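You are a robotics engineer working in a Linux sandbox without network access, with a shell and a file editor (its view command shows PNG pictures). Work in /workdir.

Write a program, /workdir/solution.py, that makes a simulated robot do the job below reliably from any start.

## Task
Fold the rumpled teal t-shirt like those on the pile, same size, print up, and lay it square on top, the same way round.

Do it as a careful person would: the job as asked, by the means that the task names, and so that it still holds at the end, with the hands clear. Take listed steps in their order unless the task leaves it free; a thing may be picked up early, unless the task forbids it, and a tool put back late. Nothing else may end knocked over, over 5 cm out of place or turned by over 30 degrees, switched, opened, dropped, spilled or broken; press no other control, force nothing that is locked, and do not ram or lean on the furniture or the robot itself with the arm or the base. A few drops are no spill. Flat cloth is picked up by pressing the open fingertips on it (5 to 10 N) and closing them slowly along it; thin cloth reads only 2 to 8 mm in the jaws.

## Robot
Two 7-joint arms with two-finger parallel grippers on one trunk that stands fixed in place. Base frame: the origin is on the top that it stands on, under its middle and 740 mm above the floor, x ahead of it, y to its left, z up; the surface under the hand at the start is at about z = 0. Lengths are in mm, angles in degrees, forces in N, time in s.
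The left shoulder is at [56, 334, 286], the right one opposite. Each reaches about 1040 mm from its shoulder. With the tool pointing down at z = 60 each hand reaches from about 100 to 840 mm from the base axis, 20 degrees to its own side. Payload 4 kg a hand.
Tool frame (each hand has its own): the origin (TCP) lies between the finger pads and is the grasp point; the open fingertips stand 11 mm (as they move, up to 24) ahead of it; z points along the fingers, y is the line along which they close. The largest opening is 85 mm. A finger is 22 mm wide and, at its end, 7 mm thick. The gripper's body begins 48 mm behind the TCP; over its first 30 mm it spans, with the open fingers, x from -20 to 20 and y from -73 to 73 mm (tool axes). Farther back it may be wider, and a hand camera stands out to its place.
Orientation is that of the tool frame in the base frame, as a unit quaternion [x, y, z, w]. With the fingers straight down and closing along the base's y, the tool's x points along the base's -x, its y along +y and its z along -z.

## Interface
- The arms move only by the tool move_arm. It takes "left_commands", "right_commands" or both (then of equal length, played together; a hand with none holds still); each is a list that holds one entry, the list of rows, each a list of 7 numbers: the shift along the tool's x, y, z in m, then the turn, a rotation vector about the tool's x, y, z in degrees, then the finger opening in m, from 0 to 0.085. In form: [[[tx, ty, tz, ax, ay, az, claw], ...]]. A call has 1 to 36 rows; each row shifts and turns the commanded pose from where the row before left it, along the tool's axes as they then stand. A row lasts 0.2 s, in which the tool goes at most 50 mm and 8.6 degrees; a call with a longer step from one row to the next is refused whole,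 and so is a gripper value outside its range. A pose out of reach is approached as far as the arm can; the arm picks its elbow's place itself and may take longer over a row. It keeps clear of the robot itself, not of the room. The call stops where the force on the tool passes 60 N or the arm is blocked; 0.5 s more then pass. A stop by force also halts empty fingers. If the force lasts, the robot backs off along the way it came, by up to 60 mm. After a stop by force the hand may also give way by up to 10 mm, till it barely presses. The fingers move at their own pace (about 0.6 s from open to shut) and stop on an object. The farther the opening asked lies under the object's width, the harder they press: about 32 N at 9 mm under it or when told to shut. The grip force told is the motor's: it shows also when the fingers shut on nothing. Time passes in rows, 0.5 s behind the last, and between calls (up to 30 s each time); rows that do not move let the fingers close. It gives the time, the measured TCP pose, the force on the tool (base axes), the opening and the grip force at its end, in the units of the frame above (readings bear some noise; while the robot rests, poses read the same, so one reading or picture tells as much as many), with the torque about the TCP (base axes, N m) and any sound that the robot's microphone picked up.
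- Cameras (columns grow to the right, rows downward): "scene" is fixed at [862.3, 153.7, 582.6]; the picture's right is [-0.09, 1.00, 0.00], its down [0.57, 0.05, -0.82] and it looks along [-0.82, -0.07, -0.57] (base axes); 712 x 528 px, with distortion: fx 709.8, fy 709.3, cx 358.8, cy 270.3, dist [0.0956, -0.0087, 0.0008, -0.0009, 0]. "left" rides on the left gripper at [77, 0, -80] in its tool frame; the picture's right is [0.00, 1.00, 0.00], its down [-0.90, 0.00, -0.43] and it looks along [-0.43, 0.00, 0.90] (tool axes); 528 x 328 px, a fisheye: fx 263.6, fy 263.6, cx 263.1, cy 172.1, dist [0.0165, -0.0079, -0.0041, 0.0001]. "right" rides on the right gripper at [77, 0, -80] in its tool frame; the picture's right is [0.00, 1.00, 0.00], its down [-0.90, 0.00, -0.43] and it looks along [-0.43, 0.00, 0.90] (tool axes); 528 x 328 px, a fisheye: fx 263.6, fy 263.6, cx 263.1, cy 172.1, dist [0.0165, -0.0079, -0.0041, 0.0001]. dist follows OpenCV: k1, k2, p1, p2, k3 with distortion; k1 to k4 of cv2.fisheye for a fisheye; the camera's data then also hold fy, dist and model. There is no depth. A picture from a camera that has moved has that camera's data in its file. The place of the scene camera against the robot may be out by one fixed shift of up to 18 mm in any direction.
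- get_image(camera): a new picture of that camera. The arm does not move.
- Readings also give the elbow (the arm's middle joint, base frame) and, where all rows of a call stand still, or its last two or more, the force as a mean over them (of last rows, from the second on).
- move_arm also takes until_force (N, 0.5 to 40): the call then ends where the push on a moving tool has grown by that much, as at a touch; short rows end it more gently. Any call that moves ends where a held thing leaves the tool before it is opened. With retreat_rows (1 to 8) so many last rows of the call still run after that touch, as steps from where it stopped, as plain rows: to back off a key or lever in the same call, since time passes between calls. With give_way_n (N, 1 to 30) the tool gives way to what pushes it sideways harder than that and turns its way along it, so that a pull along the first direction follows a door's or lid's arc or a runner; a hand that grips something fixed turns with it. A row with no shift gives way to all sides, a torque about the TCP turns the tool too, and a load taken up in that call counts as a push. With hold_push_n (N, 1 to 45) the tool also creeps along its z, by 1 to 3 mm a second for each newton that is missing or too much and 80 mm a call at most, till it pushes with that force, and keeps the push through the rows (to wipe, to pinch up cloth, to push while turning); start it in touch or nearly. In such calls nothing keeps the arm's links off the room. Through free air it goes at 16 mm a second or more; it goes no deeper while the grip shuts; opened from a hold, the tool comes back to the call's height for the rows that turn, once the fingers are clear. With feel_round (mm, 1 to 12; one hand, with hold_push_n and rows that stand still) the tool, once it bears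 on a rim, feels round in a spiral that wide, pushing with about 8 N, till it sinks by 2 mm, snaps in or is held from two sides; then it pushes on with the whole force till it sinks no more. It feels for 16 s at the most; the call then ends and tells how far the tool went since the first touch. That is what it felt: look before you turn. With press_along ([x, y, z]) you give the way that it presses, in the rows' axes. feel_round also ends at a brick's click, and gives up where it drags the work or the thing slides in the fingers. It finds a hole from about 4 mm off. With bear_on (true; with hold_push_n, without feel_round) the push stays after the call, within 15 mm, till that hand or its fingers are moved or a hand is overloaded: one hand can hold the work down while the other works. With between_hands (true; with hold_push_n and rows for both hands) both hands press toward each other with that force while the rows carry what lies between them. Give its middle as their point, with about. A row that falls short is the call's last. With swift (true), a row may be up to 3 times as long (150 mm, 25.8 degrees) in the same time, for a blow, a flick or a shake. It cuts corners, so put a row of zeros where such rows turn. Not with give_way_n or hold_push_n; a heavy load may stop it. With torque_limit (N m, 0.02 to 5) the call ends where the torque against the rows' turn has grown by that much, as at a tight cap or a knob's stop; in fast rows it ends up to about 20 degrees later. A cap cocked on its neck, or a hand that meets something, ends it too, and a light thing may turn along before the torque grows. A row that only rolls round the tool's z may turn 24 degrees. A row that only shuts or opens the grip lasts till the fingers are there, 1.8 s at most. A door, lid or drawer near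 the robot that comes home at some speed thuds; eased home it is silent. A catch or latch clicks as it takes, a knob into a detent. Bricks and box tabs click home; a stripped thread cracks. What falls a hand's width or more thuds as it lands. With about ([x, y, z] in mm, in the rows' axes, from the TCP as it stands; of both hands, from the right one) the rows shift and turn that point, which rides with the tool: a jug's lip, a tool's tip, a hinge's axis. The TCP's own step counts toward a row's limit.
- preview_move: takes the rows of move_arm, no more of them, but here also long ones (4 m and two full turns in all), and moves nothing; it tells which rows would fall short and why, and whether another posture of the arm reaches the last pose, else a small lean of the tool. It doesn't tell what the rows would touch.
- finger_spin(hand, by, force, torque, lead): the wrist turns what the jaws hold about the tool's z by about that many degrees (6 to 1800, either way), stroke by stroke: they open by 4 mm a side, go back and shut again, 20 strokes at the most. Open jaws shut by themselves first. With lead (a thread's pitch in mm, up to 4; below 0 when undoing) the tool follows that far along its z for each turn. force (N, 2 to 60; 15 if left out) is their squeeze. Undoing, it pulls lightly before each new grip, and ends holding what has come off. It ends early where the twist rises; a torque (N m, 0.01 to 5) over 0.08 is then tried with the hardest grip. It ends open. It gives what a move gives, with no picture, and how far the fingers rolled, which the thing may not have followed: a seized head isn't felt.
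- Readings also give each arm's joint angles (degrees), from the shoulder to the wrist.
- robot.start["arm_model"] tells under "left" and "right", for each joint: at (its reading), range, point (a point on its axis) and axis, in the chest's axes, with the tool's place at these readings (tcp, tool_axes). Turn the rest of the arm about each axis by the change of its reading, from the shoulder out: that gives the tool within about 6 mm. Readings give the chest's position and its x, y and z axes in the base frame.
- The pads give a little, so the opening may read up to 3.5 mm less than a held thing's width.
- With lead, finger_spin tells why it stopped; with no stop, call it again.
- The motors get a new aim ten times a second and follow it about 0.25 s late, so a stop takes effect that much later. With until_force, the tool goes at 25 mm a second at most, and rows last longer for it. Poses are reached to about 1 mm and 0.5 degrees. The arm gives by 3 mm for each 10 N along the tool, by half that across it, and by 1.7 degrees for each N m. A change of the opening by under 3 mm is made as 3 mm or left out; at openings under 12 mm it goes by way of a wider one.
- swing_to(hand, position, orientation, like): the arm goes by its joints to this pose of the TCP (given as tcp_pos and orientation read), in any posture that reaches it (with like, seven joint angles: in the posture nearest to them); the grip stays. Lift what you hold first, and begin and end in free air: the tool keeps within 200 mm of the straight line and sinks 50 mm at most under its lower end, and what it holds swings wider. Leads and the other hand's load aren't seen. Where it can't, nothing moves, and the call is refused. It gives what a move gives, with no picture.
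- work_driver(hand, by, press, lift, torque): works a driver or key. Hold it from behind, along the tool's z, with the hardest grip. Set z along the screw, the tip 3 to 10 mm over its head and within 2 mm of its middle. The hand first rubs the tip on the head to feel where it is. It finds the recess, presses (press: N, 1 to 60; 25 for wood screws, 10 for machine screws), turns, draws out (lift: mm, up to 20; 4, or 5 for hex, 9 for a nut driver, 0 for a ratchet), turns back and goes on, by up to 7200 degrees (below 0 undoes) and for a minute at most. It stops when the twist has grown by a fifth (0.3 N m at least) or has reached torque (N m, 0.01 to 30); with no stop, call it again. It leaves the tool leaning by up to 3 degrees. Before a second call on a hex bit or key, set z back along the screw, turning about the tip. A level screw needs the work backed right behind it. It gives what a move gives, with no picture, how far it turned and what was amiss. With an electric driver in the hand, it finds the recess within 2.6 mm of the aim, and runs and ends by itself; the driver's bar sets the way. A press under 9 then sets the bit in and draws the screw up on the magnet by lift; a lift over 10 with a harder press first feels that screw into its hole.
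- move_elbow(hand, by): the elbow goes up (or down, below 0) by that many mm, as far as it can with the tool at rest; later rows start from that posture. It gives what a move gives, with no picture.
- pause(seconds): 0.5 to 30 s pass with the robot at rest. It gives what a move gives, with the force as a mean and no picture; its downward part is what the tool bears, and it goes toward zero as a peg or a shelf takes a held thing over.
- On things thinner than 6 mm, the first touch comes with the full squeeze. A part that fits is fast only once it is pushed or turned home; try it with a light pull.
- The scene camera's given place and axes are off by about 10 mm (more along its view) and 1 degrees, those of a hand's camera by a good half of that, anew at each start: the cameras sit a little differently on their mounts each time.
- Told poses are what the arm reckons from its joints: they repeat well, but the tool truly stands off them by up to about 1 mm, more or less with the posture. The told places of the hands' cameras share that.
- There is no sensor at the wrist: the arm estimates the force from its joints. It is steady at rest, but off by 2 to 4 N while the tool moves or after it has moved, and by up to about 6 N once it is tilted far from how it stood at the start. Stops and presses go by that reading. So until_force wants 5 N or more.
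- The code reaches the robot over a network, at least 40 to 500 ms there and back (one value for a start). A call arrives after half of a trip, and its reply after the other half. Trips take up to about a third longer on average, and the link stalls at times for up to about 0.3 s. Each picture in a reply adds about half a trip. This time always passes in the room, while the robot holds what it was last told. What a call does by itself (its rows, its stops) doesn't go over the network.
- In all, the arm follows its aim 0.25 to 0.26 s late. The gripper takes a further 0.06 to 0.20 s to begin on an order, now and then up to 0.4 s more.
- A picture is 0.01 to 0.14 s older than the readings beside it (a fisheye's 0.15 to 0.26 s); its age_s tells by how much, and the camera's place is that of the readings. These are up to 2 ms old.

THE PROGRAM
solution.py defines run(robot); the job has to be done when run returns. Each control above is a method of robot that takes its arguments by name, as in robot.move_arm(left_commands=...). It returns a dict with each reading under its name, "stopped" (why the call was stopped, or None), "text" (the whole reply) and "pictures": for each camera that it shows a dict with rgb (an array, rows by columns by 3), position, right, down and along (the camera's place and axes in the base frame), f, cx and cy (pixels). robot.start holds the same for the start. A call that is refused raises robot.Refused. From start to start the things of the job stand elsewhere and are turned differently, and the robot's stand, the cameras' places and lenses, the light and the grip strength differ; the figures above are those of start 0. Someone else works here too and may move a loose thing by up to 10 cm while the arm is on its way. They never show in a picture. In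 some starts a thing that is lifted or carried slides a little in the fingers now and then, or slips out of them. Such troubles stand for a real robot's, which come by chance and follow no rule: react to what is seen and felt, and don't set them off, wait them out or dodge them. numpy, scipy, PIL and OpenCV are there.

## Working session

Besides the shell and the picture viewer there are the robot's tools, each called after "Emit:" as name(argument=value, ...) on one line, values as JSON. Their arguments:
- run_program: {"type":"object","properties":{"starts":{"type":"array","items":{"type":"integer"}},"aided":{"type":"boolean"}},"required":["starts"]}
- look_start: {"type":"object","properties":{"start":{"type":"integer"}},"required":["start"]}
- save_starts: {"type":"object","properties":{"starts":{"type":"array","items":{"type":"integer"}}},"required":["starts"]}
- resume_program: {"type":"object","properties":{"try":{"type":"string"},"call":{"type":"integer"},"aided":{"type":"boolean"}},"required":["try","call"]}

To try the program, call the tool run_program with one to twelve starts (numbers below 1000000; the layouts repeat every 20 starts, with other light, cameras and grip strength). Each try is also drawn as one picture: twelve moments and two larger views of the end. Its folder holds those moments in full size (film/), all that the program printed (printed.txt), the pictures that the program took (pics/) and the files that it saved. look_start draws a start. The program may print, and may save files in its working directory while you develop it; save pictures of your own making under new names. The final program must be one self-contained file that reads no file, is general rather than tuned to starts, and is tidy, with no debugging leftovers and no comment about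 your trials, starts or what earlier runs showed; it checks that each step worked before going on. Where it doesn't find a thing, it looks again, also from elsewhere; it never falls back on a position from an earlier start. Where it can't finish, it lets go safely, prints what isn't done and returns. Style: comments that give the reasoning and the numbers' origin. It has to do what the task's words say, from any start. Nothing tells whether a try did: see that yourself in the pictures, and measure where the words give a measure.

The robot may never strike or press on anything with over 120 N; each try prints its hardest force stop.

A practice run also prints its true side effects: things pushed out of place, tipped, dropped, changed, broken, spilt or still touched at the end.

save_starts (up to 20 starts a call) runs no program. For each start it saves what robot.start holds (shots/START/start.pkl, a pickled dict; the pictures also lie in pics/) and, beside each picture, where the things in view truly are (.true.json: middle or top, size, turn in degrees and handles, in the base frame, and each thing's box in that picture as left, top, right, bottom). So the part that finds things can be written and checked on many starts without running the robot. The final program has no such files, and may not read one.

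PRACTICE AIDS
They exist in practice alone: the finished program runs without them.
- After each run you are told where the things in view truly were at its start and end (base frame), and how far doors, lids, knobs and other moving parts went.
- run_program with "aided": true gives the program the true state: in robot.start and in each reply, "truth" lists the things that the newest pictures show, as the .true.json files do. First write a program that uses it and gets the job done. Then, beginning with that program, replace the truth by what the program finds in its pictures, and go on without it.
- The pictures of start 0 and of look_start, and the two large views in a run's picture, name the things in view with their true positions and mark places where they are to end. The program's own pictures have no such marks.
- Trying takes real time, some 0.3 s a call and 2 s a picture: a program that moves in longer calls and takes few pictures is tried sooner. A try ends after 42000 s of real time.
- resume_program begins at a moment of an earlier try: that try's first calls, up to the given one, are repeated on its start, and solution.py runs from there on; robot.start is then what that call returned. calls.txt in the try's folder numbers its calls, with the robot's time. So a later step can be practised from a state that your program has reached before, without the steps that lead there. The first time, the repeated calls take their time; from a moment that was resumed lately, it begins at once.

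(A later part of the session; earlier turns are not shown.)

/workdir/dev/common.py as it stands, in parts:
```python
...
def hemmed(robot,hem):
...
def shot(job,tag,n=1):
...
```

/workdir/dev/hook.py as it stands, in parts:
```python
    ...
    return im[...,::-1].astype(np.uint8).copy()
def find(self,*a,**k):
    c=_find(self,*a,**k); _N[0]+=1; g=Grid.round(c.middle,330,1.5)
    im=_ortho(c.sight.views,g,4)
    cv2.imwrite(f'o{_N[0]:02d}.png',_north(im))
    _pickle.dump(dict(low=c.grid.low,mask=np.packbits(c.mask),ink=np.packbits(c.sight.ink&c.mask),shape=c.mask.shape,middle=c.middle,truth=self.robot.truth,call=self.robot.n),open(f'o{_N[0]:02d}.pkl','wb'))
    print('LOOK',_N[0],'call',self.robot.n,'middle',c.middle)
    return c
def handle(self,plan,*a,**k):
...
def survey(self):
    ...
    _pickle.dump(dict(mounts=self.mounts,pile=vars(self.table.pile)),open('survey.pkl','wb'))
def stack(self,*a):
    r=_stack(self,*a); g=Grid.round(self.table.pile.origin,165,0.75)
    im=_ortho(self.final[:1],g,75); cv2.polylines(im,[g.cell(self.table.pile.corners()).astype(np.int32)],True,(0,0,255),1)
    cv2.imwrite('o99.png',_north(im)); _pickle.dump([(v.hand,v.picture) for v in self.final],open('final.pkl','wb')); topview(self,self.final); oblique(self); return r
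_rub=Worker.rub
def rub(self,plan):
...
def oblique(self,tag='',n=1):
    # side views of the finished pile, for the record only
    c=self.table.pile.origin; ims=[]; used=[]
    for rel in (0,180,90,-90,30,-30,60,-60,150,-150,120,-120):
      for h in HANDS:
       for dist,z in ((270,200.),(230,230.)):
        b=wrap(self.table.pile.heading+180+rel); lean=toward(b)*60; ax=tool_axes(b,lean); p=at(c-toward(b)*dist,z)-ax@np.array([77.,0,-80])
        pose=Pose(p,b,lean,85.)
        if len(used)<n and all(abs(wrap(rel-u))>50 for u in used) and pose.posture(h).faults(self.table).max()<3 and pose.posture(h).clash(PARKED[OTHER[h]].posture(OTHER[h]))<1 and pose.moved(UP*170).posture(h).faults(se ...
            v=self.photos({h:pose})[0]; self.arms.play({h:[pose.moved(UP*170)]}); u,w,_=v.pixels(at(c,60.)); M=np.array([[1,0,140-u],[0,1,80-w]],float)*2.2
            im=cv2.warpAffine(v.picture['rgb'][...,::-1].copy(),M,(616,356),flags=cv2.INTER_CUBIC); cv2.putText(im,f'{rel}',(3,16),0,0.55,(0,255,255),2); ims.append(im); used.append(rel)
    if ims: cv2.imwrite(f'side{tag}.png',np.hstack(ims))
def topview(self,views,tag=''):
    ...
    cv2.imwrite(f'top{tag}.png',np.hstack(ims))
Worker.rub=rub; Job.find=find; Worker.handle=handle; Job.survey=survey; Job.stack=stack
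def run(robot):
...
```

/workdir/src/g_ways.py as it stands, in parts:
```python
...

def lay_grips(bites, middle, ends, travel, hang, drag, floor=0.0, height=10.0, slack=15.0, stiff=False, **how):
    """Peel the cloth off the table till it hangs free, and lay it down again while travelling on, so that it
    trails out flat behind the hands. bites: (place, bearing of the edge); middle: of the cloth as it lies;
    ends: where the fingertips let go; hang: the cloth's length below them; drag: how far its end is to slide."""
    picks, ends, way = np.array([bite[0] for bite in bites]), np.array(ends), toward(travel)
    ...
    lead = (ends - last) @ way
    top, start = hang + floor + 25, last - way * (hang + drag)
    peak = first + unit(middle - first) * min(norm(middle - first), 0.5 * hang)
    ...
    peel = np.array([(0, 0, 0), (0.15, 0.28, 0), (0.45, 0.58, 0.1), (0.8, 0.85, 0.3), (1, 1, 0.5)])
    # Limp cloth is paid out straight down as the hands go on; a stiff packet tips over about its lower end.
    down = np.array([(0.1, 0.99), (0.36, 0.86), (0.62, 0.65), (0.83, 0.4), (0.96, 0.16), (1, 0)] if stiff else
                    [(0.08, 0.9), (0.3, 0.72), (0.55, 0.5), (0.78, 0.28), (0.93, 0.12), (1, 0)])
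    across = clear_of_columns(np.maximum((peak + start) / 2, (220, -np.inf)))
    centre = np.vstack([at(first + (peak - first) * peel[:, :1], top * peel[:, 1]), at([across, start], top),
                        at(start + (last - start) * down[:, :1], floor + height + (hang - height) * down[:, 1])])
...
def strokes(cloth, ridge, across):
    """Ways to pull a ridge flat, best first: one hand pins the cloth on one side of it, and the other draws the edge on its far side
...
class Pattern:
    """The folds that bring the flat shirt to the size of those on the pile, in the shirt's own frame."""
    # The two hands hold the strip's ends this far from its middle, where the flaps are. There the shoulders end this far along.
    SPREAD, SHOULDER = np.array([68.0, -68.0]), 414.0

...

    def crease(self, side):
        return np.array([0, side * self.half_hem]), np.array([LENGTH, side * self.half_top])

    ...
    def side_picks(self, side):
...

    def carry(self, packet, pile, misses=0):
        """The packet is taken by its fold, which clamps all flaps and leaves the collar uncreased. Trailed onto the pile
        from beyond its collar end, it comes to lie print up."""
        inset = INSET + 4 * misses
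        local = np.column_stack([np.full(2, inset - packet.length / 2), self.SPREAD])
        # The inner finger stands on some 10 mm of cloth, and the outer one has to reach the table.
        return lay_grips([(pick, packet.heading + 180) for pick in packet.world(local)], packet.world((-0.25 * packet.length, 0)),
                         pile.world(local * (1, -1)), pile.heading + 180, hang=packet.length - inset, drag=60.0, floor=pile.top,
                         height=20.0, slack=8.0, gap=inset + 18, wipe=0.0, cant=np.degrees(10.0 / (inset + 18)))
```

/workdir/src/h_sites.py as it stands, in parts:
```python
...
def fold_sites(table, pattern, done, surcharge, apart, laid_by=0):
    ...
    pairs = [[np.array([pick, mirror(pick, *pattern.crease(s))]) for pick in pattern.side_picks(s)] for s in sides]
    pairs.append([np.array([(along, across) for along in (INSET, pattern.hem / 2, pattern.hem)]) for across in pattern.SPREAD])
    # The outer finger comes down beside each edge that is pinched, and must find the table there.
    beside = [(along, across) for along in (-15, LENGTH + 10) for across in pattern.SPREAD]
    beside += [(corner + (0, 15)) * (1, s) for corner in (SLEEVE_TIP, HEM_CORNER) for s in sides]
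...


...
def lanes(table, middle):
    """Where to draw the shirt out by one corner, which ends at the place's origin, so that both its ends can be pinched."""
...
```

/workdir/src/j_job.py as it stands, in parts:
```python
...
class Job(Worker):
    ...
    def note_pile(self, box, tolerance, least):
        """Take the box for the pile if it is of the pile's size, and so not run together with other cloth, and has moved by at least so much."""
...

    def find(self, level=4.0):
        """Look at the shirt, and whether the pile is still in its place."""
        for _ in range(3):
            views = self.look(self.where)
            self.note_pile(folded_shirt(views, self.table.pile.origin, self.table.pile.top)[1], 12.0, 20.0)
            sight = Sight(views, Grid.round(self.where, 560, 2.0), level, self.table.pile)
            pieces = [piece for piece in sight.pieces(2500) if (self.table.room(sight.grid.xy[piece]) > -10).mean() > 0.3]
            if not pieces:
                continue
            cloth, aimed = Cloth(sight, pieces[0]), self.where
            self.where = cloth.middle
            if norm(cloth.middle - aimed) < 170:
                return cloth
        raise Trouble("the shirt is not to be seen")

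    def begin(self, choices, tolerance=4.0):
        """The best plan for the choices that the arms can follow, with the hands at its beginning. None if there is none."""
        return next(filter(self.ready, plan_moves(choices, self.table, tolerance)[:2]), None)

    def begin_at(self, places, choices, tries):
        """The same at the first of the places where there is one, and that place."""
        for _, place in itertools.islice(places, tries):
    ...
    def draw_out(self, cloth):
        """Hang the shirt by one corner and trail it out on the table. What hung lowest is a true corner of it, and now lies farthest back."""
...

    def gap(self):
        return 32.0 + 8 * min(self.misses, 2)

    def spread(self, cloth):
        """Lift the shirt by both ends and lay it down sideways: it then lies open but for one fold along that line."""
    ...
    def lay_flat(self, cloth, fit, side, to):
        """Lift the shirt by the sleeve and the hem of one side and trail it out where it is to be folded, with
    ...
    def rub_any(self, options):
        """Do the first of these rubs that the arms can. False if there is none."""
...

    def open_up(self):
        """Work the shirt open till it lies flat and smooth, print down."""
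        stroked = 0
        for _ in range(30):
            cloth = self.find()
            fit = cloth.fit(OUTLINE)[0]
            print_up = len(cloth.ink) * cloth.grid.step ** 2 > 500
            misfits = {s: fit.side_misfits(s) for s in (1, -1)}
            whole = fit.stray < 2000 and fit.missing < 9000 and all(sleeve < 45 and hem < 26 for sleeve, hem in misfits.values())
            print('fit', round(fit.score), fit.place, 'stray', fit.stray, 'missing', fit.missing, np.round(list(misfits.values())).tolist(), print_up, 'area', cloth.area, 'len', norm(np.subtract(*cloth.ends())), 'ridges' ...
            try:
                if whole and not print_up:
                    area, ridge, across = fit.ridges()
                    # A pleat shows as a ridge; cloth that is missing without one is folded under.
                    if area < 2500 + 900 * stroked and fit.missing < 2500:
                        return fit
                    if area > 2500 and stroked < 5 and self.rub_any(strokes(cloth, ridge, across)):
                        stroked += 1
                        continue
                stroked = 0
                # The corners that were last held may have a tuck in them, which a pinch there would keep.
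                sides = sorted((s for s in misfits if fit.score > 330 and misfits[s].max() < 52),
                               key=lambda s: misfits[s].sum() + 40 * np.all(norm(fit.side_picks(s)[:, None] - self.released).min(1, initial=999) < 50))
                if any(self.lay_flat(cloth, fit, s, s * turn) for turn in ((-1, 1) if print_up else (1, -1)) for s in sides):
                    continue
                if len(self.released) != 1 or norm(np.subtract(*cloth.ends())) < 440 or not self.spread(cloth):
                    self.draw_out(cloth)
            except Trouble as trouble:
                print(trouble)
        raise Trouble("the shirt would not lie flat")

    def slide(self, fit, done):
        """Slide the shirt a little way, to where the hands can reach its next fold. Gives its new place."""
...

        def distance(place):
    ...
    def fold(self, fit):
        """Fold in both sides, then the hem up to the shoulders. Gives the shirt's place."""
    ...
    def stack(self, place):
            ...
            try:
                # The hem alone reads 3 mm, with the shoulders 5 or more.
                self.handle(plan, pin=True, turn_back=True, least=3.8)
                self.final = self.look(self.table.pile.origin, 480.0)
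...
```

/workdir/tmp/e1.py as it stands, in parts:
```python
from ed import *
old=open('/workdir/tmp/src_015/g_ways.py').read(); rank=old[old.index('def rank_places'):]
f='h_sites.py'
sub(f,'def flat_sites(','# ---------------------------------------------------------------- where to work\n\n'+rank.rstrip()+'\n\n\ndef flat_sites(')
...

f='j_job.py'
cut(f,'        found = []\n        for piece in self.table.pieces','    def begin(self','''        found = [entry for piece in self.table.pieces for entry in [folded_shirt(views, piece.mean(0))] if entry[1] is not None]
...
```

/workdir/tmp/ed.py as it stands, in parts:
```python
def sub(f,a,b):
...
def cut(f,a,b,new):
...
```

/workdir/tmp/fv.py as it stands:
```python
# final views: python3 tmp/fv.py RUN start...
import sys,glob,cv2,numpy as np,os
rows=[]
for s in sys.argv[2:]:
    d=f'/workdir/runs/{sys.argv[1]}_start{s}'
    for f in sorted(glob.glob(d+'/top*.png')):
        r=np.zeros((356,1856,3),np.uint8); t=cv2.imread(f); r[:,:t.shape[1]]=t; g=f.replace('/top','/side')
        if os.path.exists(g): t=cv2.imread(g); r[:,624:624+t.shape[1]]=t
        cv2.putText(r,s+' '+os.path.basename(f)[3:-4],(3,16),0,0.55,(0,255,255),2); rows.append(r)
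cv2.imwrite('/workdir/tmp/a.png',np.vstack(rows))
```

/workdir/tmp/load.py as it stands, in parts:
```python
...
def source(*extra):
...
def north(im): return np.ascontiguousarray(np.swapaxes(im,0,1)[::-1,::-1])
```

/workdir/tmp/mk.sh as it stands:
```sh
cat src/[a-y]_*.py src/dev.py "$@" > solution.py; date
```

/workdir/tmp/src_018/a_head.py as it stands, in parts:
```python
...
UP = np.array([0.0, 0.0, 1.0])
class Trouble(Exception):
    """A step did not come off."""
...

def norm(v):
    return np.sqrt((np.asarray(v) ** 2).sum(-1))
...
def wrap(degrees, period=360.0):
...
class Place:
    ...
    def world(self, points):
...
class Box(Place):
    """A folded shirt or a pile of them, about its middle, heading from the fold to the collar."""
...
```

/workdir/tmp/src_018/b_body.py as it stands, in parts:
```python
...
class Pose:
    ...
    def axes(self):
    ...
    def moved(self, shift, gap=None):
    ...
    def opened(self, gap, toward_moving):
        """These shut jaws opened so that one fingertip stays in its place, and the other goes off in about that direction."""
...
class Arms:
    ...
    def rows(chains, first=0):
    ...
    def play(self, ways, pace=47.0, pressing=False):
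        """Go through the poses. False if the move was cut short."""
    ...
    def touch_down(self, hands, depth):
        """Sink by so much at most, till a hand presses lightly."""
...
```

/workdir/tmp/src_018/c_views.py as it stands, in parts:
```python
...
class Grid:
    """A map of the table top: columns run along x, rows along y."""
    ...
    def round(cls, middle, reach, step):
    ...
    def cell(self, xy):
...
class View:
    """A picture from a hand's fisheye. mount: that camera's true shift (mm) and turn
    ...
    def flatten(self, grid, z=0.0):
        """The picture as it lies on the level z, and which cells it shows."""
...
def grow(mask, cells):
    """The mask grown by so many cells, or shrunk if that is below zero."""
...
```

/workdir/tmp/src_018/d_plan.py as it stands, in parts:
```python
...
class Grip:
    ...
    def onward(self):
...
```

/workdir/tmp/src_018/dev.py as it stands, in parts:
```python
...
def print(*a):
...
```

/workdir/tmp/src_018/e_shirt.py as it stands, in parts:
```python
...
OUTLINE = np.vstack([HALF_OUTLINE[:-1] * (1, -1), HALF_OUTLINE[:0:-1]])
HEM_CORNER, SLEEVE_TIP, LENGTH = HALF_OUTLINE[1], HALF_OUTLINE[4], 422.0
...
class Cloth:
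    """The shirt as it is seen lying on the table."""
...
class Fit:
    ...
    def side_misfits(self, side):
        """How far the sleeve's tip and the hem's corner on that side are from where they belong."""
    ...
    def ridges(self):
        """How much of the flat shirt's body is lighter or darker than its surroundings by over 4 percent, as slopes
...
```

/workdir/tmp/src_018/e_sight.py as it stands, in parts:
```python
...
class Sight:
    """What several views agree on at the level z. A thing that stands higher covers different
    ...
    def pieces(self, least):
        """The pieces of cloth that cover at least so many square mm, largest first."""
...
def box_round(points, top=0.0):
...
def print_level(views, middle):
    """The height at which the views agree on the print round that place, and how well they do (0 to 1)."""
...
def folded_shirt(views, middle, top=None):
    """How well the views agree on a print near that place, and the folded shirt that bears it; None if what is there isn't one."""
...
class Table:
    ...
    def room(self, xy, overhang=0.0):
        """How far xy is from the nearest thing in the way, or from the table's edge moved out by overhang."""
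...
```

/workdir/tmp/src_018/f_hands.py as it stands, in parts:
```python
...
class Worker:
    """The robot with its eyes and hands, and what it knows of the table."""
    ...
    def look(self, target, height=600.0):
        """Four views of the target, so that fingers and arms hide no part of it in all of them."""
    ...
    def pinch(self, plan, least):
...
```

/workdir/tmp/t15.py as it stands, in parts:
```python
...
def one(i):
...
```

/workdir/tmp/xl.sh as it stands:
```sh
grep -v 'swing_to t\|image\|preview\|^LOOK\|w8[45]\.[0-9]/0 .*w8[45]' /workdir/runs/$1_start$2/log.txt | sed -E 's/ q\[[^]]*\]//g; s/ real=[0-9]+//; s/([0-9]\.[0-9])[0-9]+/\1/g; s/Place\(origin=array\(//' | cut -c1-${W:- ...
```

View /workdir/tmp/a.png

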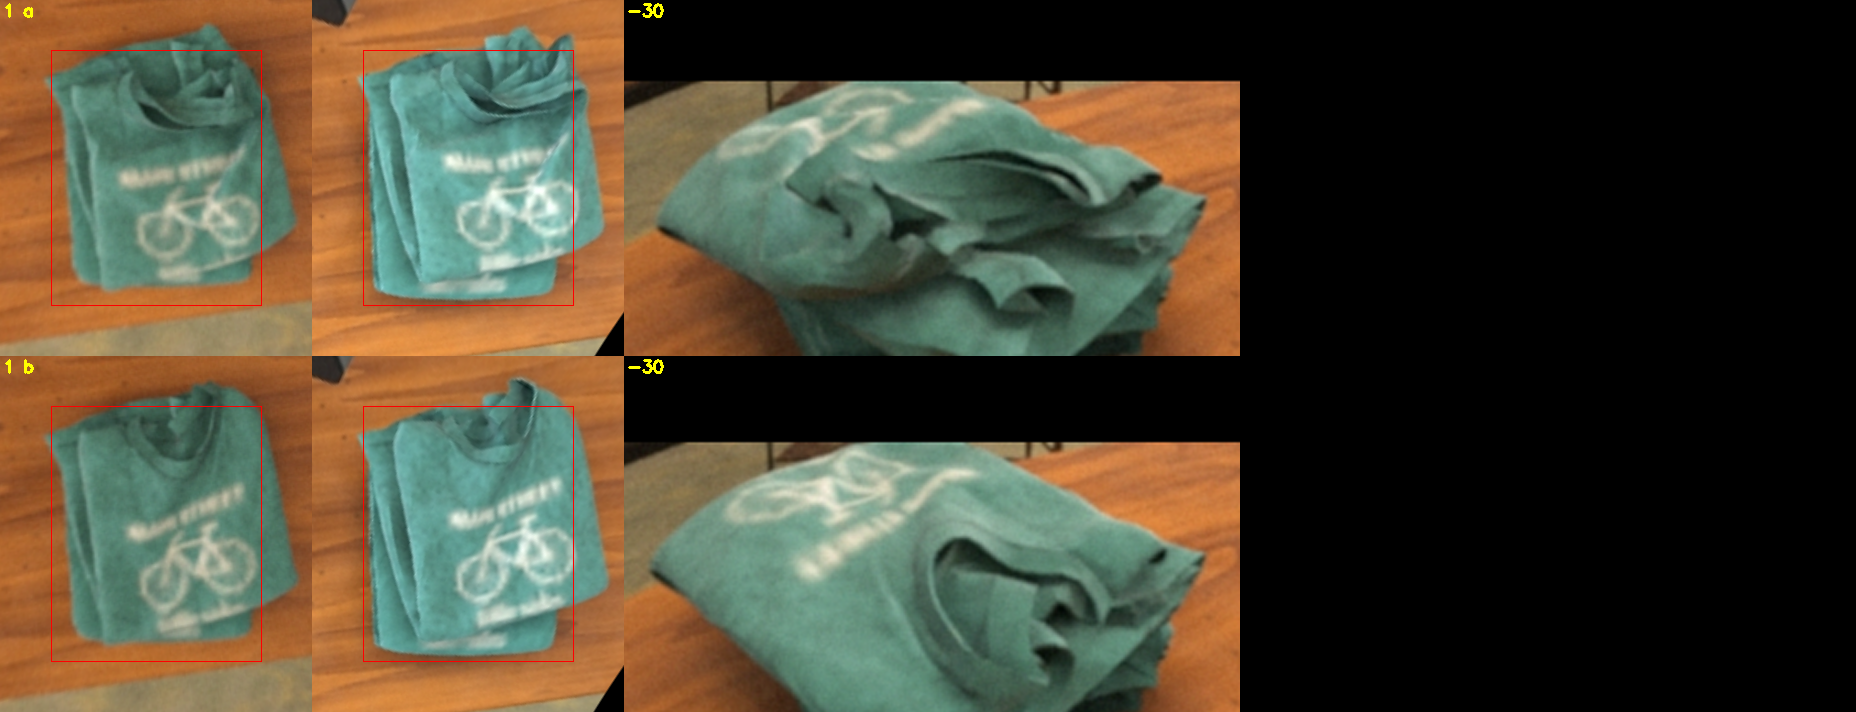

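```bash
cd /workdir && export OMP_NUM_THREADS=1; python3 tmp/om.py 019 470 1:1-4; python3 -c "
import cv2,numpy as np
a=cv2.imread('tmp/a.png'); b=cv2.imread('runs/020_start1/pics/389_scene.png'); c=np.zeros((528,a.shape[1],3),np.uint8); c[:,:712]=b
import glob
f=sorted(glob.glob('runs/019_start1/pics/*_left.png'))[-1]; d=cv2.imread(f); d=cv2.resize(d,None,fx=1.6,fy=1.6,interpolation=cv2.INTER_CUBIC); c[:d.shape[0],720:720+d.shape[1]]=d
cv2.imwrite('tmp/a.png',np.vstack([a,c]))"
```

```text
(no output)
```

View /workdir/tmp/a.png

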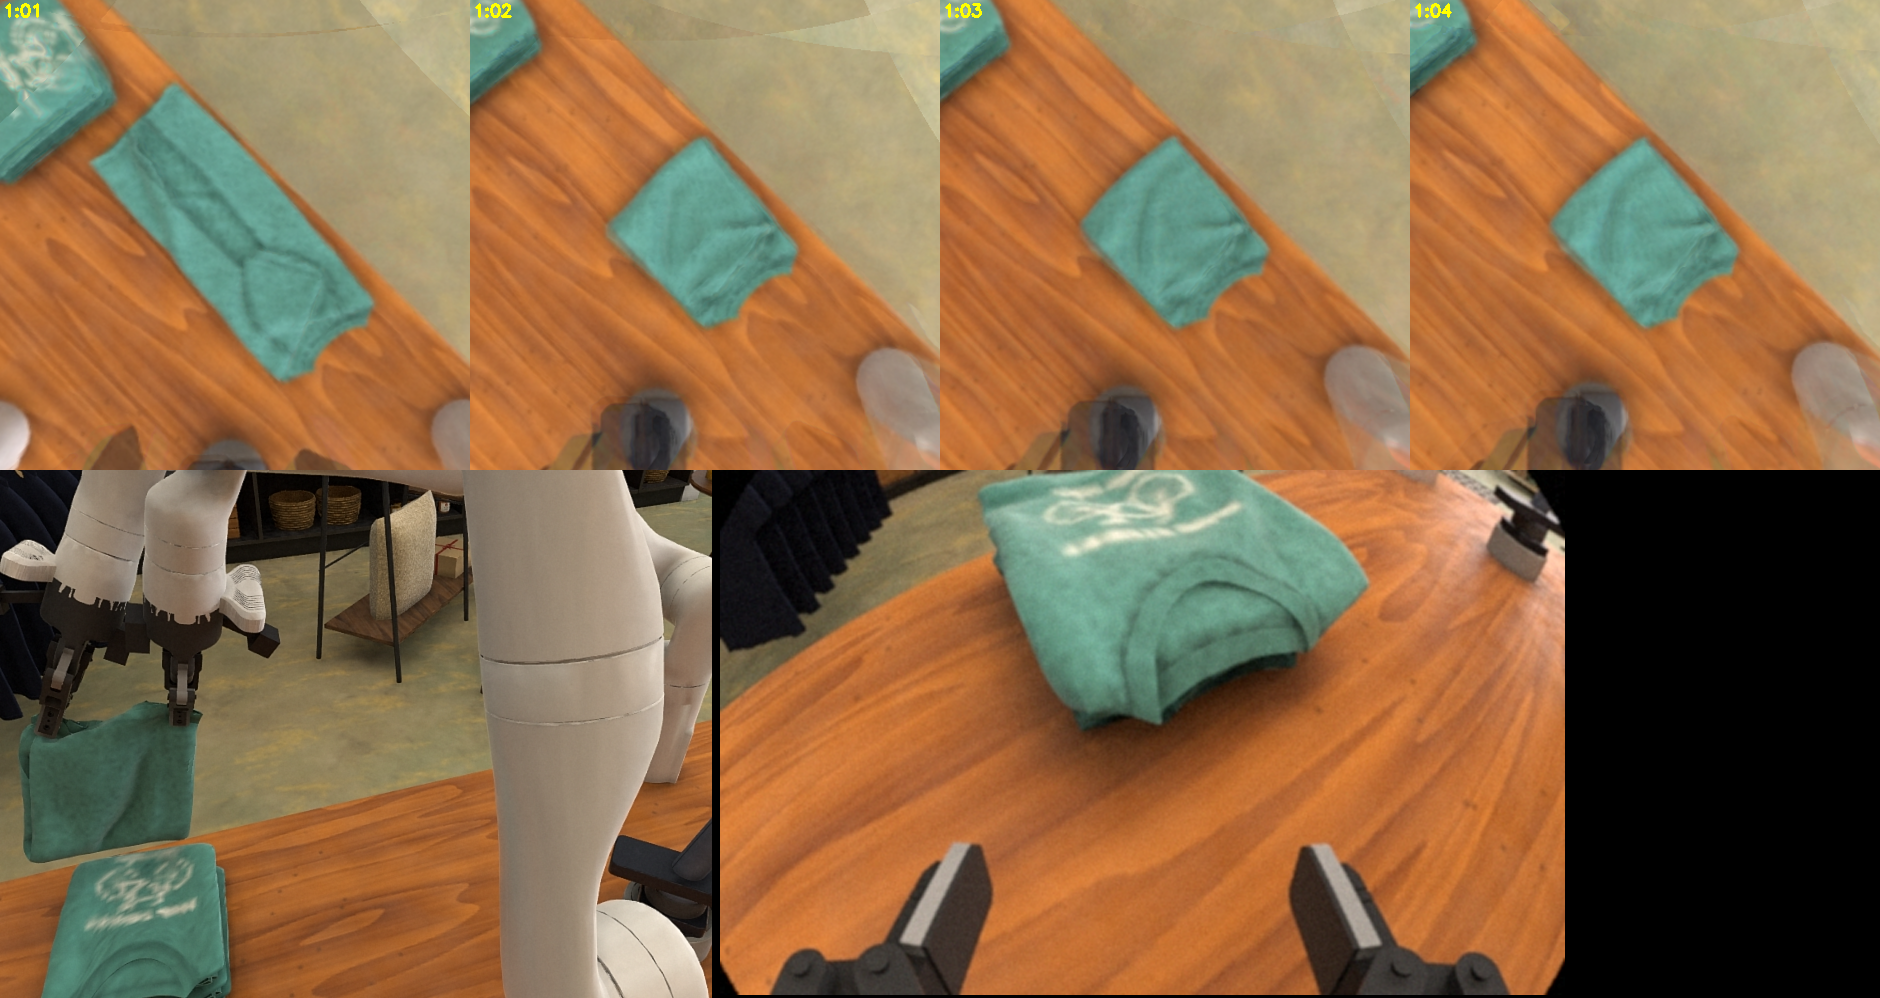

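```bash
cd /workdir && cat >> dev/common.py <<'EOF'
def carry_c(job,packet,inset=38.,SP=66.,drag=50.,shift=10.,pics=True,**kw):
    pile=job.table.pile; arms=job.arms
    local = np.column_stack([np.full(2, inset - packet.length / 2), (SP,-SP)]); gap=inset+20
    plan=job.begin(lay_grips([(pick, packet.heading + 180) for pick in packet.world(local)], packet.world((-0.25 * packet.length, 0)),
                         pile.world(local * (1, -1)-(shift,0)), pile.heading + 180, hang=packet.length - inset, drag=drag, floor=pile.top,
                         height=20.0, slack=8.0, gap=gap, wipe=0.0, cant=np.degrees(12.0 / gap),**kw),10.)
    job.pinch(plan,2.0); ways=plan.ways
    print('nods',{h:[round(np.degrees(p.axes()[2,0])) for p in w] for h,w in ways.items()})
    def snap():
        if pics:
            for c in ('scene','left','right'): job.robot.get_image(camera=c)
    arms.play({h:w[1:7] for h,w in ways.items()}); snap(); arms.play({h:w[7:10] for h,w in ways.items()}); snap(); arms.play({h:w[10:] for h,w in ways.items()})
    arms.touch_down(ways,16.); on=plan.grips['left'].onward()
    arms.play({h:[arms.aim[h].opened(g,on) for g in (12,25,40,55,55)]+[arms.aim[h].opened(55,on).moved(UP*z) for z in (30,120)] for h in ways})
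EOF
cat > dev/x2.py <<'EOF'
def run(robot):
  try:
    job,place,packet=hemmed(robot,382.)
    carry_c(job,packet); shot(job,'a')
  except Trouble as t: print(t)
  except Exception: print(_tb.format_exc()); raise
EOF
sed -i 's/for dist,z in ((270,200.),(230,230.)):/for dist,z in ((270,230.),(230,250.)):/; s/lean=toward(b)\*60; ax/lean=toward(b)*68; ax/' dev/hook.py
cat > tmp/hv.py <<'EOF'
# pictures taken while hanging, above the final views
import sys,glob,cv2,numpy as np,os
d=f'/workdir/runs/{sys.argv[1]}_start{sys.argv[2]}'; fs=sorted(glob.glob(d+'/pics/*.png')); rows=[cv2.imread('/workdir/tmp/a.png')]
for i,f in enumerate(fs):
    if 'scene' in f:
        r=np.zeros((400,1856,3),np.uint8); a=cv2.imread(f)[128:,:400]; r[:,:400]=a
        for k in (1,2):
            b=cv2.resize(cv2.imread(fs[i+k])[108:,104:424],(582,400),interpolation=cv2.INTER_CUBIC); r[:,400+(k-1)*590:400+(k-1)*590+582]=b
        rows.append(r)
cv2.imwrite('/workdir/tmp/a.png',np.vstack(rows)[:,:1590])
EOF
cat dev/hook.py dev/common.py dev/x2.py > tmp/h.py; bash tmp/mk.sh tmp/h.py
```

```text
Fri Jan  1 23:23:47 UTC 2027
```

Emit:
resume_program(try="018_start1", call=310, aided=true)

```text
start 1: the program ran to its end; ended at 1235 s after 44 calls; force stops 0; side effects: none; picture: runs/021_start1/film.png
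truly, at the start (base frame, mm): toddler t-shirt middle [292.0, 15.0, 26.0], its own corners (two of the hem, then the upper outer ends) [[279.0, 29.0, 1.0], [283.0, -38.0, 1.0], [287.0, -80.0, 5.0], [267.0, 110.0, 1.0]], the middle of its top edge [240.0, -88.0, 1.0], 24% lying open; folded toddler t-shirt middle [536.0, 292.0, 52.0], turned 37.0 degrees; folded toddler t-shirt middle [535.0, 305.0, 31.0], turned 38.0 degrees; folded toddler t-shirt middle [536.0, 298.0, 10.0], turned 36.0 degrees; size sign middle [332.0, 686.0, 45.0], turned 45.0 degrees
truly, at the end (base frame, mm): toddler t-shirt middle [536.0, 282.0, 75.0], its own corners (two of the hem, then the upper outer ends) [[464.0, 318.0, 71.0], [507.0, 369.0, 68.0], [476.0, 282.0, 84.0], [539.0, 352.0, 72.0]], the middle of its top edge [469.0, 383.0, 63.0], 28% lying open; folded toddler t-shirt middle [536.0, 292.0, 52.0], turned 37.0 degrees; folded toddler t-shirt middle [535.0, 304.0, 31.0], turned 38.0 degrees; folded toddler t-shirt middle [536.0, 298.0, 10.0], turned 36.0 degrees
```

```bash
cd /workdir && export OMP_NUM_THREADS=1; W=150 bash tmp/xl.sh 021 1 | tail -n +7; python3 tmp/fv.py 021 1; python3 tmp/hv.py 021 1
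```

```text
packet Box(origin=array([261.8, -68.3]), heading=220.5, length=216.3, width=181.7, top=20.0) [200.7 -92.4] [420.4  90. ] hem 382.0
  #22 move_arm t=1175.1 | l [382,-50,70] F[0,1,-1] w58.5/0 | r [292,55,73] F[0,0,0] w57.9/0
  #23 move_arm t=1178.0 | l [364,-68,29] F[3,5,12] w8.4/15 | r [272,38,32] F[4,1,12] w8.4/33
nods {'left': [5, 2, -4, -10, -10, -9, -6, -5, -5, -4, -4, -4, -4], 'right': [-19, -15, -11, -10, -10, -14, -18, -15, -12, -10, -9, -9, -9]}
  #24 move_arm t=1184.2 | l [501,449,286] F[-2,-1,0] w7.5/10 | r [390,361,286] F[0,2,-1] w7.5/30
  #28 move_arm t=1189.3 | l [575,350,181] F[0,0,2] w7.5/10 | r [466,267,180] F[0,1,0] w7.5/30
  #32 move_arm t=1193.4 | l [637,268,102] F[-2,3,1] w7.5/11 | r [527,188,104] F[0,2,3] w7.5/30
  #33 move_arm t=1195.8 | l [637,268,97] F[-2,-1,2] w8.1/12 | r [527,189,101] F[0,1,3] w7.5/30 stopped in row 7 (left hand): the force on the tool cha
  #34 move_arm t=1199.1 | l [654,244,212] F[-1,0,0] w55.5/0 | r [539,163,216] F[-1,0,0] w55.2/0
TRUTH a neck [113.9  -2.8] 63.0 corners [[65.0, 40.0], [80.0, -25.0], [29.0, 52.0], [47.0, -40.0]] 98.0 pile [536.0, 292.0, 52.0] 37.0
  #42 move_arm t=1232.1 | l [447,85,129] F[0,1,2] w85.2/0
  #44 move_arm t=1234.9 | l [448,83,300] F[0,1,1] w85.2/0
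```

View /workdir/tmp/a.png

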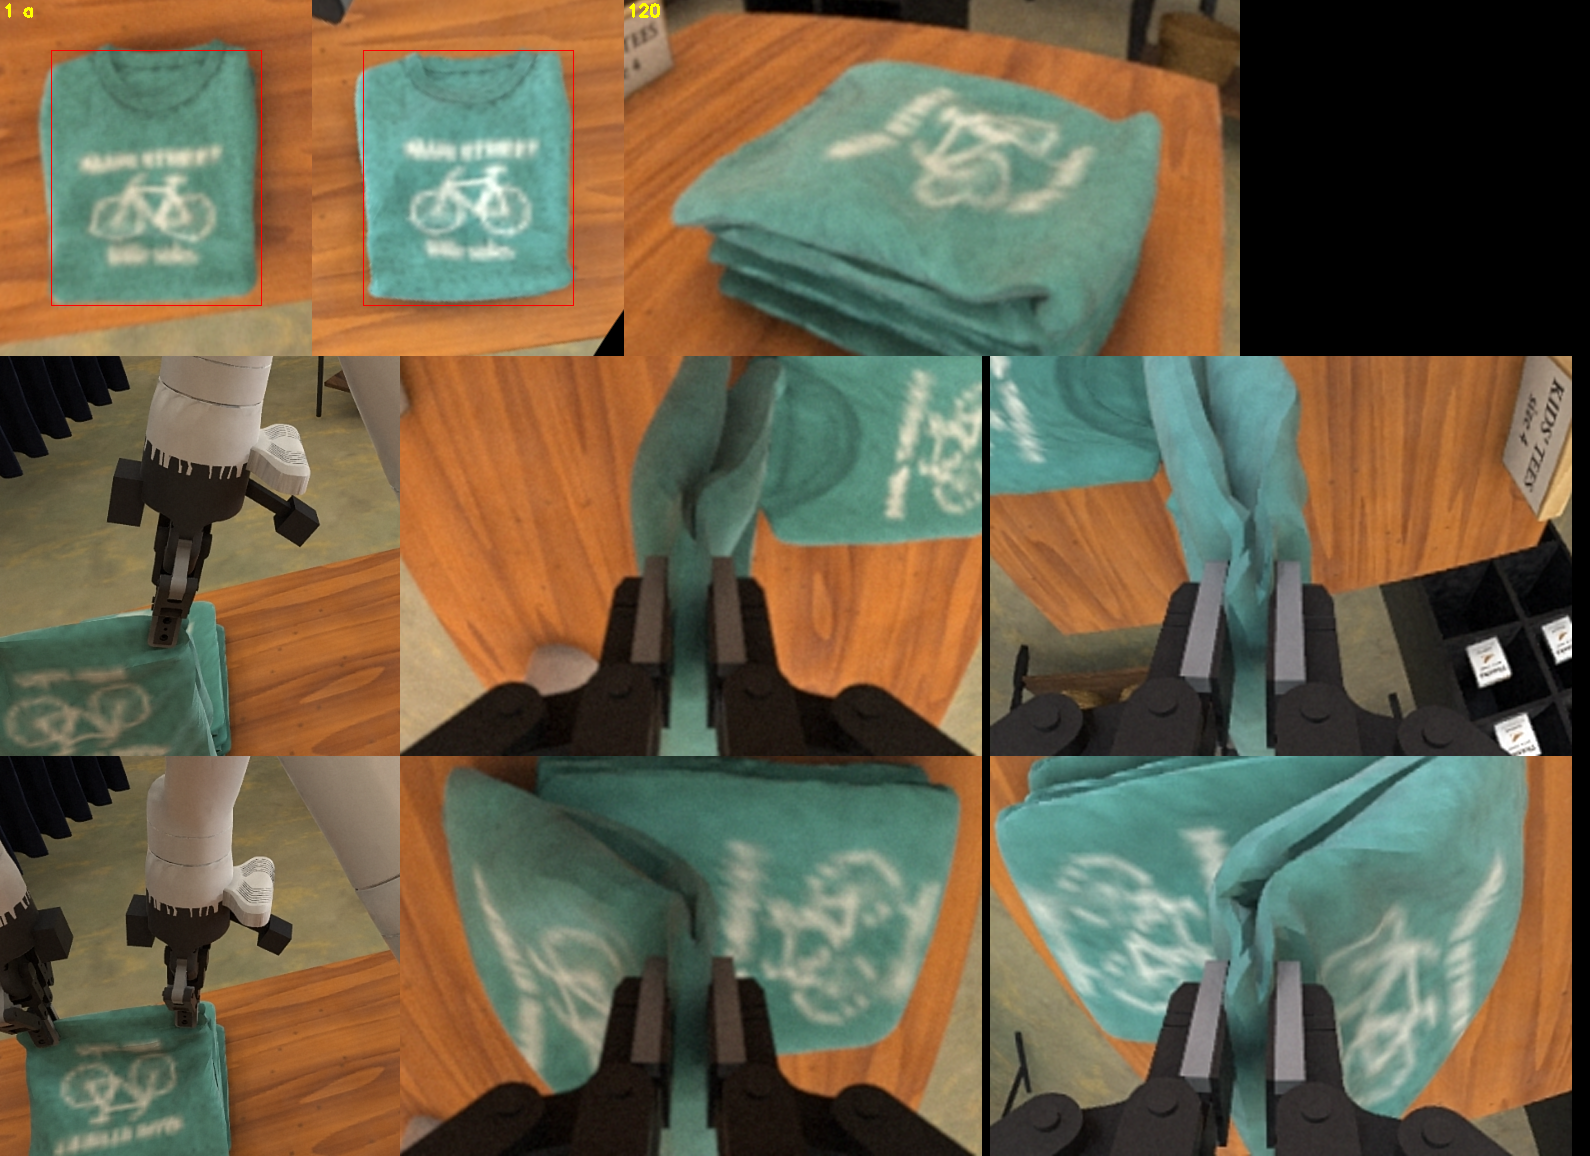

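```bash
cd /workdir && export OMP_NUM_THREADS=1; cat > tmp/t18.py <<'EOF'
import sys; sys.path.insert(0,'/workdir/tmp')
from load import *; import tp
S=source(); np.set_printoptions(precision=0,suppress=True,legacy='1.25'); ims=[]
for f in sys.argv[1:]:
    f='/workdir/runs/'+f; d=os.path.dirname(f); sv=pickle.load(open(d+'/survey.pkl','rb')); s=int(d.split('start')[1])
    views=[S.View(h,p,sv['mounts'][h]) for h,p in pickle.load(open(f,'rb'))]
    o,h=tp.pile(s); pile=S.Box(o,h,223.,182.,57.)
    top,ag=S.print_level(views,pile.origin); z=pile.top+14
    g=S.Grid((-170,-150),(170,150),1.5); g0=S.Grid((-170,-150),(170,150),1.5); g.xy=pile.world(g0.xy)
    si=S.Sight(views,g,z); m=si.pieces(5000)[0]; loc=g0.xy[m]; ink=g0.xy[S.Sight(views,g,top).ink]
    b=S.box_round(loc); 
    print(f[14:],'top',top,round(ag,2),'low',loc.min(0),'high',loc.max(0),'box',b.origin,round(S.wrap(b.heading,90),1),round(b.length),round(b.width),'fill',round(len(loc)*2.25/b.length/b.width,2),'ink',len(ink),ink.mean(0),np.percentile(ink,(2,98),axis=0).ravel())
    im=np.median([v.flatten(g,top)[0] for v in views[:1]],0)[...,::-1].astype(np.uint8).copy(); im[m&~S.grow(m,-1)]=(0,255,255)
    cv2.polylines(im,[g0.cell([(114.5,94.5),(-114.5,94.5),(-114.5,-94.5),(114.5,-94.5)]).astype(np.int32)],True,(0,0,255),1); ims.append(cv2.resize(north(im),None,fx=1.5,fy=1.5))
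while len(ims)%6: ims.append(ims[0]*0)
cv2.imwrite('/workdir/tmp/a.png',np.vstack([np.hstack(ims[i:i+6]) for i in range(0,len(ims),6)]))
EOF
python3 tmp/t18.py 021_start1/finala.pkl 019_start1/final.pkl 018_start1/final.pkl 020_start1/finala.pkl 020_start1/finalb.pkl $(cd runs; ls 015_*/final.pkl)
```

```text
021_start1/finala.pkl top 86.0 0.92 low [-112.  -88.] high [115. 104.] box [1. 6.] 1.8 225 192 fill 0.93 ink 3273 [-21.   3.] [-72. -50.  26.  57.]
019_start1/final.pkl top 82.0 0.95 low [-110. -102.] high [116. 106.] box [ 1. -0.] 2.2 225 208 fill 0.88 ink 3543 [-11.  -3.] [-66. -57.  40.  48.]
018_start1/final.pkl top 88.0 0.86 low [ -96. -114.] high [128.  84.] box [ 13. -13.] 3.7 223 192 fill 0.9 ink 3398 [-25. -21.] [-80. -74.  26.  33.]
020_start1/finala.pkl top 92.0 0.83 low [-102. -122.] high [136.  99.] box [ 14. -13.] 7.4 234 203 fill 0.84 ink 2710 [-27. -33.] [-82. -86.  20.  22.]
020_start1/finalb.pkl top 88.0 0.86 low [-101. -126.] high [134.  99.] box [ 10. -10.] 11.5 231 207 fill 0.86 ink 2903 [-22. -34.] [-78. -82.  38.  15.]ls: cannot access '015_*/final.pkl': No such file or directory
```

View /workdir/tmp/a.png

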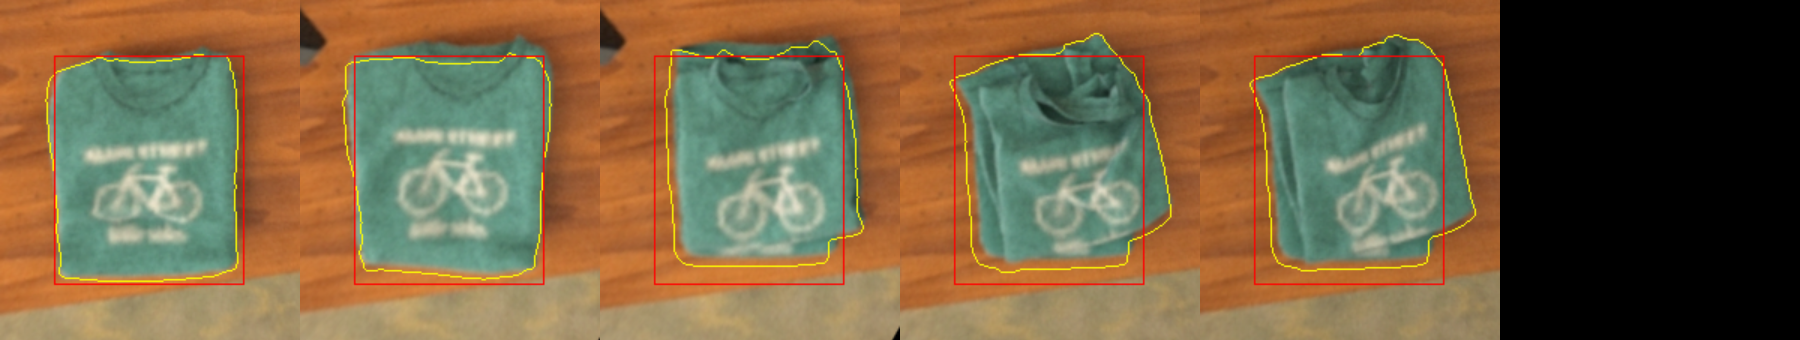

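```bash
cd /workdir/tmp && cat > e.py <<'EOF'
from ed import *
cut('g_ways.py','    def carry(self',None,'''    def carry(self, packet, pile, misses=0):
        """The packet is taken by its fold, which leaves the collar uncreased. Trailed onto the pile from beyond its collar end,
        it comes to lie print up."""
        # The inner plies turn back short of the outer one. A deep pinch clamps them too, so that no flap opens while it hangs.
        inset = 38.0 + 4 * min(misses, 2)
        local, gap = np.column_stack([np.full(2, inset - packet.length / 2), self.SPREAD]), inset + 20
        # Bent the other way at the release, the fold ends some 10 mm nearer to the fingers than it began.
        ends = pile.world(local * (1, -1) - (10, 0))
        # The inner finger stands on 12 mm of cloth, and the outer one has to reach the table.
        return lay_grips([(pick, packet.heading + 180) for pick in packet.world(local)], packet.world((-packet.length / 4, 0)), ends,
                         pile.heading + 180, hang=packet.length - inset, drag=50.0, floor=pile.top, height=20.0, slack=8.0,
                         gap=gap, wipe=0.0, cant=np.degrees(12.0 / gap))
''')
cut('g_ways.py','    # The two hands hold the strip','    def crease','''    # The two hands hold the strip this far from its middle, where the flaps are.
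    SPREAD = np.array([67.0, -67.0])

    def __init__(self, pile):
        # A fold takes up some 4 mm of the cloth on either side of it. The hem end is a little narrower, so that it hides under the chest.
        self.half_top, self.half_hem = pile.width / 2 + 3, pile.width / 2 - 1
        # Where along the shirt the hem comes to lie: the thick cross fold takes up 8 mm. It must stay short of the shoulders.
        self.hem = min(2 * (LENGTH - pile.length - 8), 400.0)
        self.length = LENGTH - self.hem / 2 - 14

''')
sub('g_ways.py','floor=0.0, height=10.0, slack=15.0, stiff=False, **how):','base=0.0, floor=0.0, height=10.0, slack=15.0, **how):')
sub('g_ways.py','drag: how far its end is to slide."""','drag: how far its end is to slide;\n    base and floor: the levels from which it is taken and on which it is laid."""')
sub('g_ways.py','top, start = hang + floor + 25,','top, start = hang + max(base, floor) + 25,')
cut('g_ways.py','    # Limp cloth is paid out','    across = clear','''    # The cloth is paid out straight down as the hands go on.
    down = np.array([(0.08, 0.9), (0.3, 0.72), (0.55, 0.5), (0.78, 0.28), (0.93, 0.12), (1, 0)])
''')
sub('g_ways.py','top * peel[:, 1]), at','base + (top - base) * peel[:, 1]), at')
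sub('h_sites.py','for along in (-15, LENGTH + 10) for across in pattern.SPREAD]','for across in pattern.SPREAD]')
sub('h_sites.py','[(along, across) for across in pattern.SPREAD]\n','[(-15, across) for across in pattern.SPREAD]\n')
sub('a_head.py','''def norm(v):''','''class Lost(Trouble):
    """The shirt is not to be seen on the table."""


def norm(v):''')
cut('j_job.py','    def find(self','    def begin(self','''    def find(self, level=4.0):
        """Look at the shirt, and whether the pile is still in its place."""
        elsewhere = iter(np.array([(420.0, 0.0), (280.0, 480.0), (280.0, -480.0)]))
        for _ in range(6):
            views = self.look(self.where)
            self.note_pile(folded_shirt(views, self.table.pile.origin, self.table.pile.top)[1], 12.0, 20.0)
            sight = Sight(views, Grid.round(self.where, 560, 2.0), level, self.table.pile)
            # Even in a heap it covers 30000 square mm. What is much smaller is a part of it that hangs from the pile.
            pieces = [piece for piece in sight.pieces(12000) if (self.table.room(sight.grid.xy[piece]) > -10).mean() > 0.3]
            if pieces:
                cloth, aimed = Cloth(sight, pieces[0]), self.where
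                self.where = cloth.middle
                if norm(cloth.middle - aimed) < 170:
                    return cloth
            elif (spot := next(elsewhere, None)) is not None:
                self.where = spot
            else:
                break
        raise Lost("the shirt is not to be seen on the table")

''')
sub('j_job.py','''    def gap(self):''','''    def take_off(self):
        """Pinch whatever lies on the pile, and trail it out on the table."""
        pile = self.table.pile
        for spot, turn in itertools.product(np.roll([(-40, 0), (0, 45), (0, -45), (50, 0)], -self.misses, 0), (180, 90)):
            plan, lane = self.begin_at(lanes(self.table, pile.origin), lambda lane: lay_grips(
                [(pile.world(spot), pile.heading + turn)], pile.origin, [lane.origin], lane.heading, hang=400.0, drag=50.0,
                base=pile.top + 8, slack=40.0, gap=44.0), 6)
            if plan:
                self.where = lane.world((-200, 0))
                return self.handle(plan)
        raise Trouble("the shirt can't be taken off the pile")

    def gap(self):''')
cut('j_job.py','    def open_up(self','    def slide(self','''    def open_up(self):
        """Work the shirt open till it lies flat and smooth, print down."""
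        stroked = 0
        for _ in range(30):
            cloth = self.find()
            fit = cloth.fit(OUTLINE)[0]
            print_up = len(cloth.ink) * cloth.grid.step ** 2 > 500
            misfits = {s: fit.side_misfits(s) for s in (1, -1)}
            whole = fit.stray < 2000 and fit.missing < 9000 and all(sleeve < 45 and hem < 26 for sleeve, hem in misfits.values())
            print('fit', round(fit.score), fit.place, 'stray', fit.stray, 'missing', fit.missing, np.round(list(misfits.values())).tolist(), print_up, 'area', cloth.area, 'len', norm(np.subtract(*cloth.ends())), 'ridges', fit.ridges()[0] if fit.score > 900 else '')
            try:
                if whole and not print_up:
                    area, ridge, across = fit.ridges()
                    # A pleat shows as a ridge; cloth that is missing without one is folded under.
                    if area < 2500 + 900 * stroked and fit.missing < 2500:
                        return fit
                    if area > 2500 and stroked < 5 and self.rub_any(strokes(cloth, ridge, across)):
                        stroked += 1
                        continue
                stroked = 0
                # The corners that were last held may have a tuck in them, which a pinch there would keep.
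                sides = sorted((s for s in misfits if fit.score > 330 and misfits[s].max() < 52),
                               key=lambda s: misfits[s].sum() + 40 * np.all(norm(fit.side_picks(s)[:, None] - self.released).min(1, initial=999) < 50))
                if any(self.lay_flat(cloth, fit, s, s * turn) for turn in ((-1, 1) if print_up else (1, -1)) for s in sides):
                    continue
                if len(self.released) != 1 or norm(np.subtract(*cloth.ends())) < 440 or not self.spread(cloth):
                    self.draw_out(cloth)
            except Trouble as trouble:
                print(trouble)
        raise Trouble("the shirt would not lie flat")

''')
cut('j_job.py','            try:\n                # The hem alone','def run(robot)','''            try:
                # The outer ply alone reads 3 mm, all plies read 8.
                return self.handle(plan, pin=True, turn_back=True, least=5.5)
            except Missed as missed:
                print(missed)
        raise Trouble("the folded shirt can't be picked up")

    def check(self):
        """See that a print lies one shirt higher than before, and that all above the pile keeps to its edges."""
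        pile = self.table.pile
        self.where, views = pile.origin, self.look(pile.origin, 480.0)
        self.final = views
        level, agreement = print_level(views, pile.origin)
        grid = Grid.round(pile.origin, 260, 1.5)
        pieces = [grid.xy[piece] for piece in Sight(views, grid, pile.top + 14).pieces(15000) if pile.distance(grid.xy[piece].mean(0)) < 0]
        ink = grid.xy[Sight(views, grid, level).ink]
        if not pieces or not len(ink) or agreement < 0.6 or level < pile.top + 11:
            raise Trouble("the shirt does not lie print up on the pile")
        local, box = pile.local(pieces[0]), box_round(pieces[0])
        over = np.array([local.max(0), -local.min(0)]) - (pile.length / 2, pile.width / 2)
        filled = len(local) * grid.step ** 2 / (box.length * box.width)
        print('CHECK', level, round(agreement, 2), over.ravel(), round(filled, 3), round(wrap(box.heading - pile.heading, 90), 1), pile.local(ink.mean(0)))
        # The task allows 25 mm; the views are good to about 5.
        if np.abs(over).max() > 20 or abs(pile.local(ink.mean(0))[1]) > 18 or filled < 0.87 or abs(wrap(box.heading - pile.heading, 90)) > 7:
            raise Trouble("the shirt does not lie square on the pile")

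    def do(self):
        self.survey()
        lost = False
        for _ in range(8):
            try:
                if lost:
                    self.take_off()
                self.stack(self.fold(self.open_up()))
                return self.check()
            except Trouble as trouble:
                print(trouble)
                lost = isinstance(trouble, Lost)
        raise Trouble("the shirt is not folded and stacked")


''')
cut('/workdir/dev/hook.py','def stack(self,*a):','_rub=Worker.rub','''_check=Job.check; _C=[0]
def check(self):
    try: return _check(self)
    finally:
        _C[0]+=1; topview(self,self.final,str(_C[0])); _pickle.dump([(v.hand,v.picture) for v in self.final],open(f'final{_C[0]}.pkl','wb'))
        t=self.robot.truth; L=self.table.pile.local
        if t: print('TRUTH neck',L(t['neck']).round(),t['neck'][2],'corners',L(t['own_corners']).round().astype(int).tolist(),t['top_z'])
''')
sub('/workdir/dev/hook.py','Job.stack=stack','Job.check=check')
EOF
python3 e.py; cd ..; export OMP_NUM_THREADS=1; time timeout 570 python3 tmp/t15.py 0 1 2 5 6 13 14 15 16 18 
```

```text
0 | 7 280 [140. -32.] 12 16 | 7 111 [140. -16.] 342 5 | spread 11 lane 14 t 79
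1 | 7 799 [108.   0.] 42 14 | 7 461 [172. 224.] 294 5 | spread 342 lane 28 t 92
2 | 7 738 [ 332. -416.] 102 59 | 7 504 [ 316. -224.] 258 10 | spread 58 lane 31 t 73
5 | 7 619 [ 172. -224.] 66 7 | 7 485 [220. 128.] 294 14 | spread 181 lane 19 t 117
6 | 7 552 [ 236. -144.] 84 7 | 7 311 [220. 208.] 294 2 | spread 156 lane 19 t 102
13 | 7 610 [ 140. -176.] 354 28 | 7 527 [ 92. -64.] 324 16 | spread 18 lane 34 t 69
14 | 7 448 [ 252. -112.] 84 7 | 7 343 [204. 208.] 306 3 | spread 83 lane 23 t 106
15 | 7 1466 [412. 448.] 306 52 | 7 1223 [396. 448.] 306 53 | spread 182 lane 34 t 93
16 | 7 488 [ 252. -128.] 84 6 | 7 361 [188. 192.] 306 3 | spread 100 lane 24 t 92
18 | 7 507 [ 364. -448.] 96 52 | 7 556 [188. -64.] 312 51 | spread 26 lane 17 t 50
real	7m38.113s
user	14m23.935s
sys	0m0.862s
```

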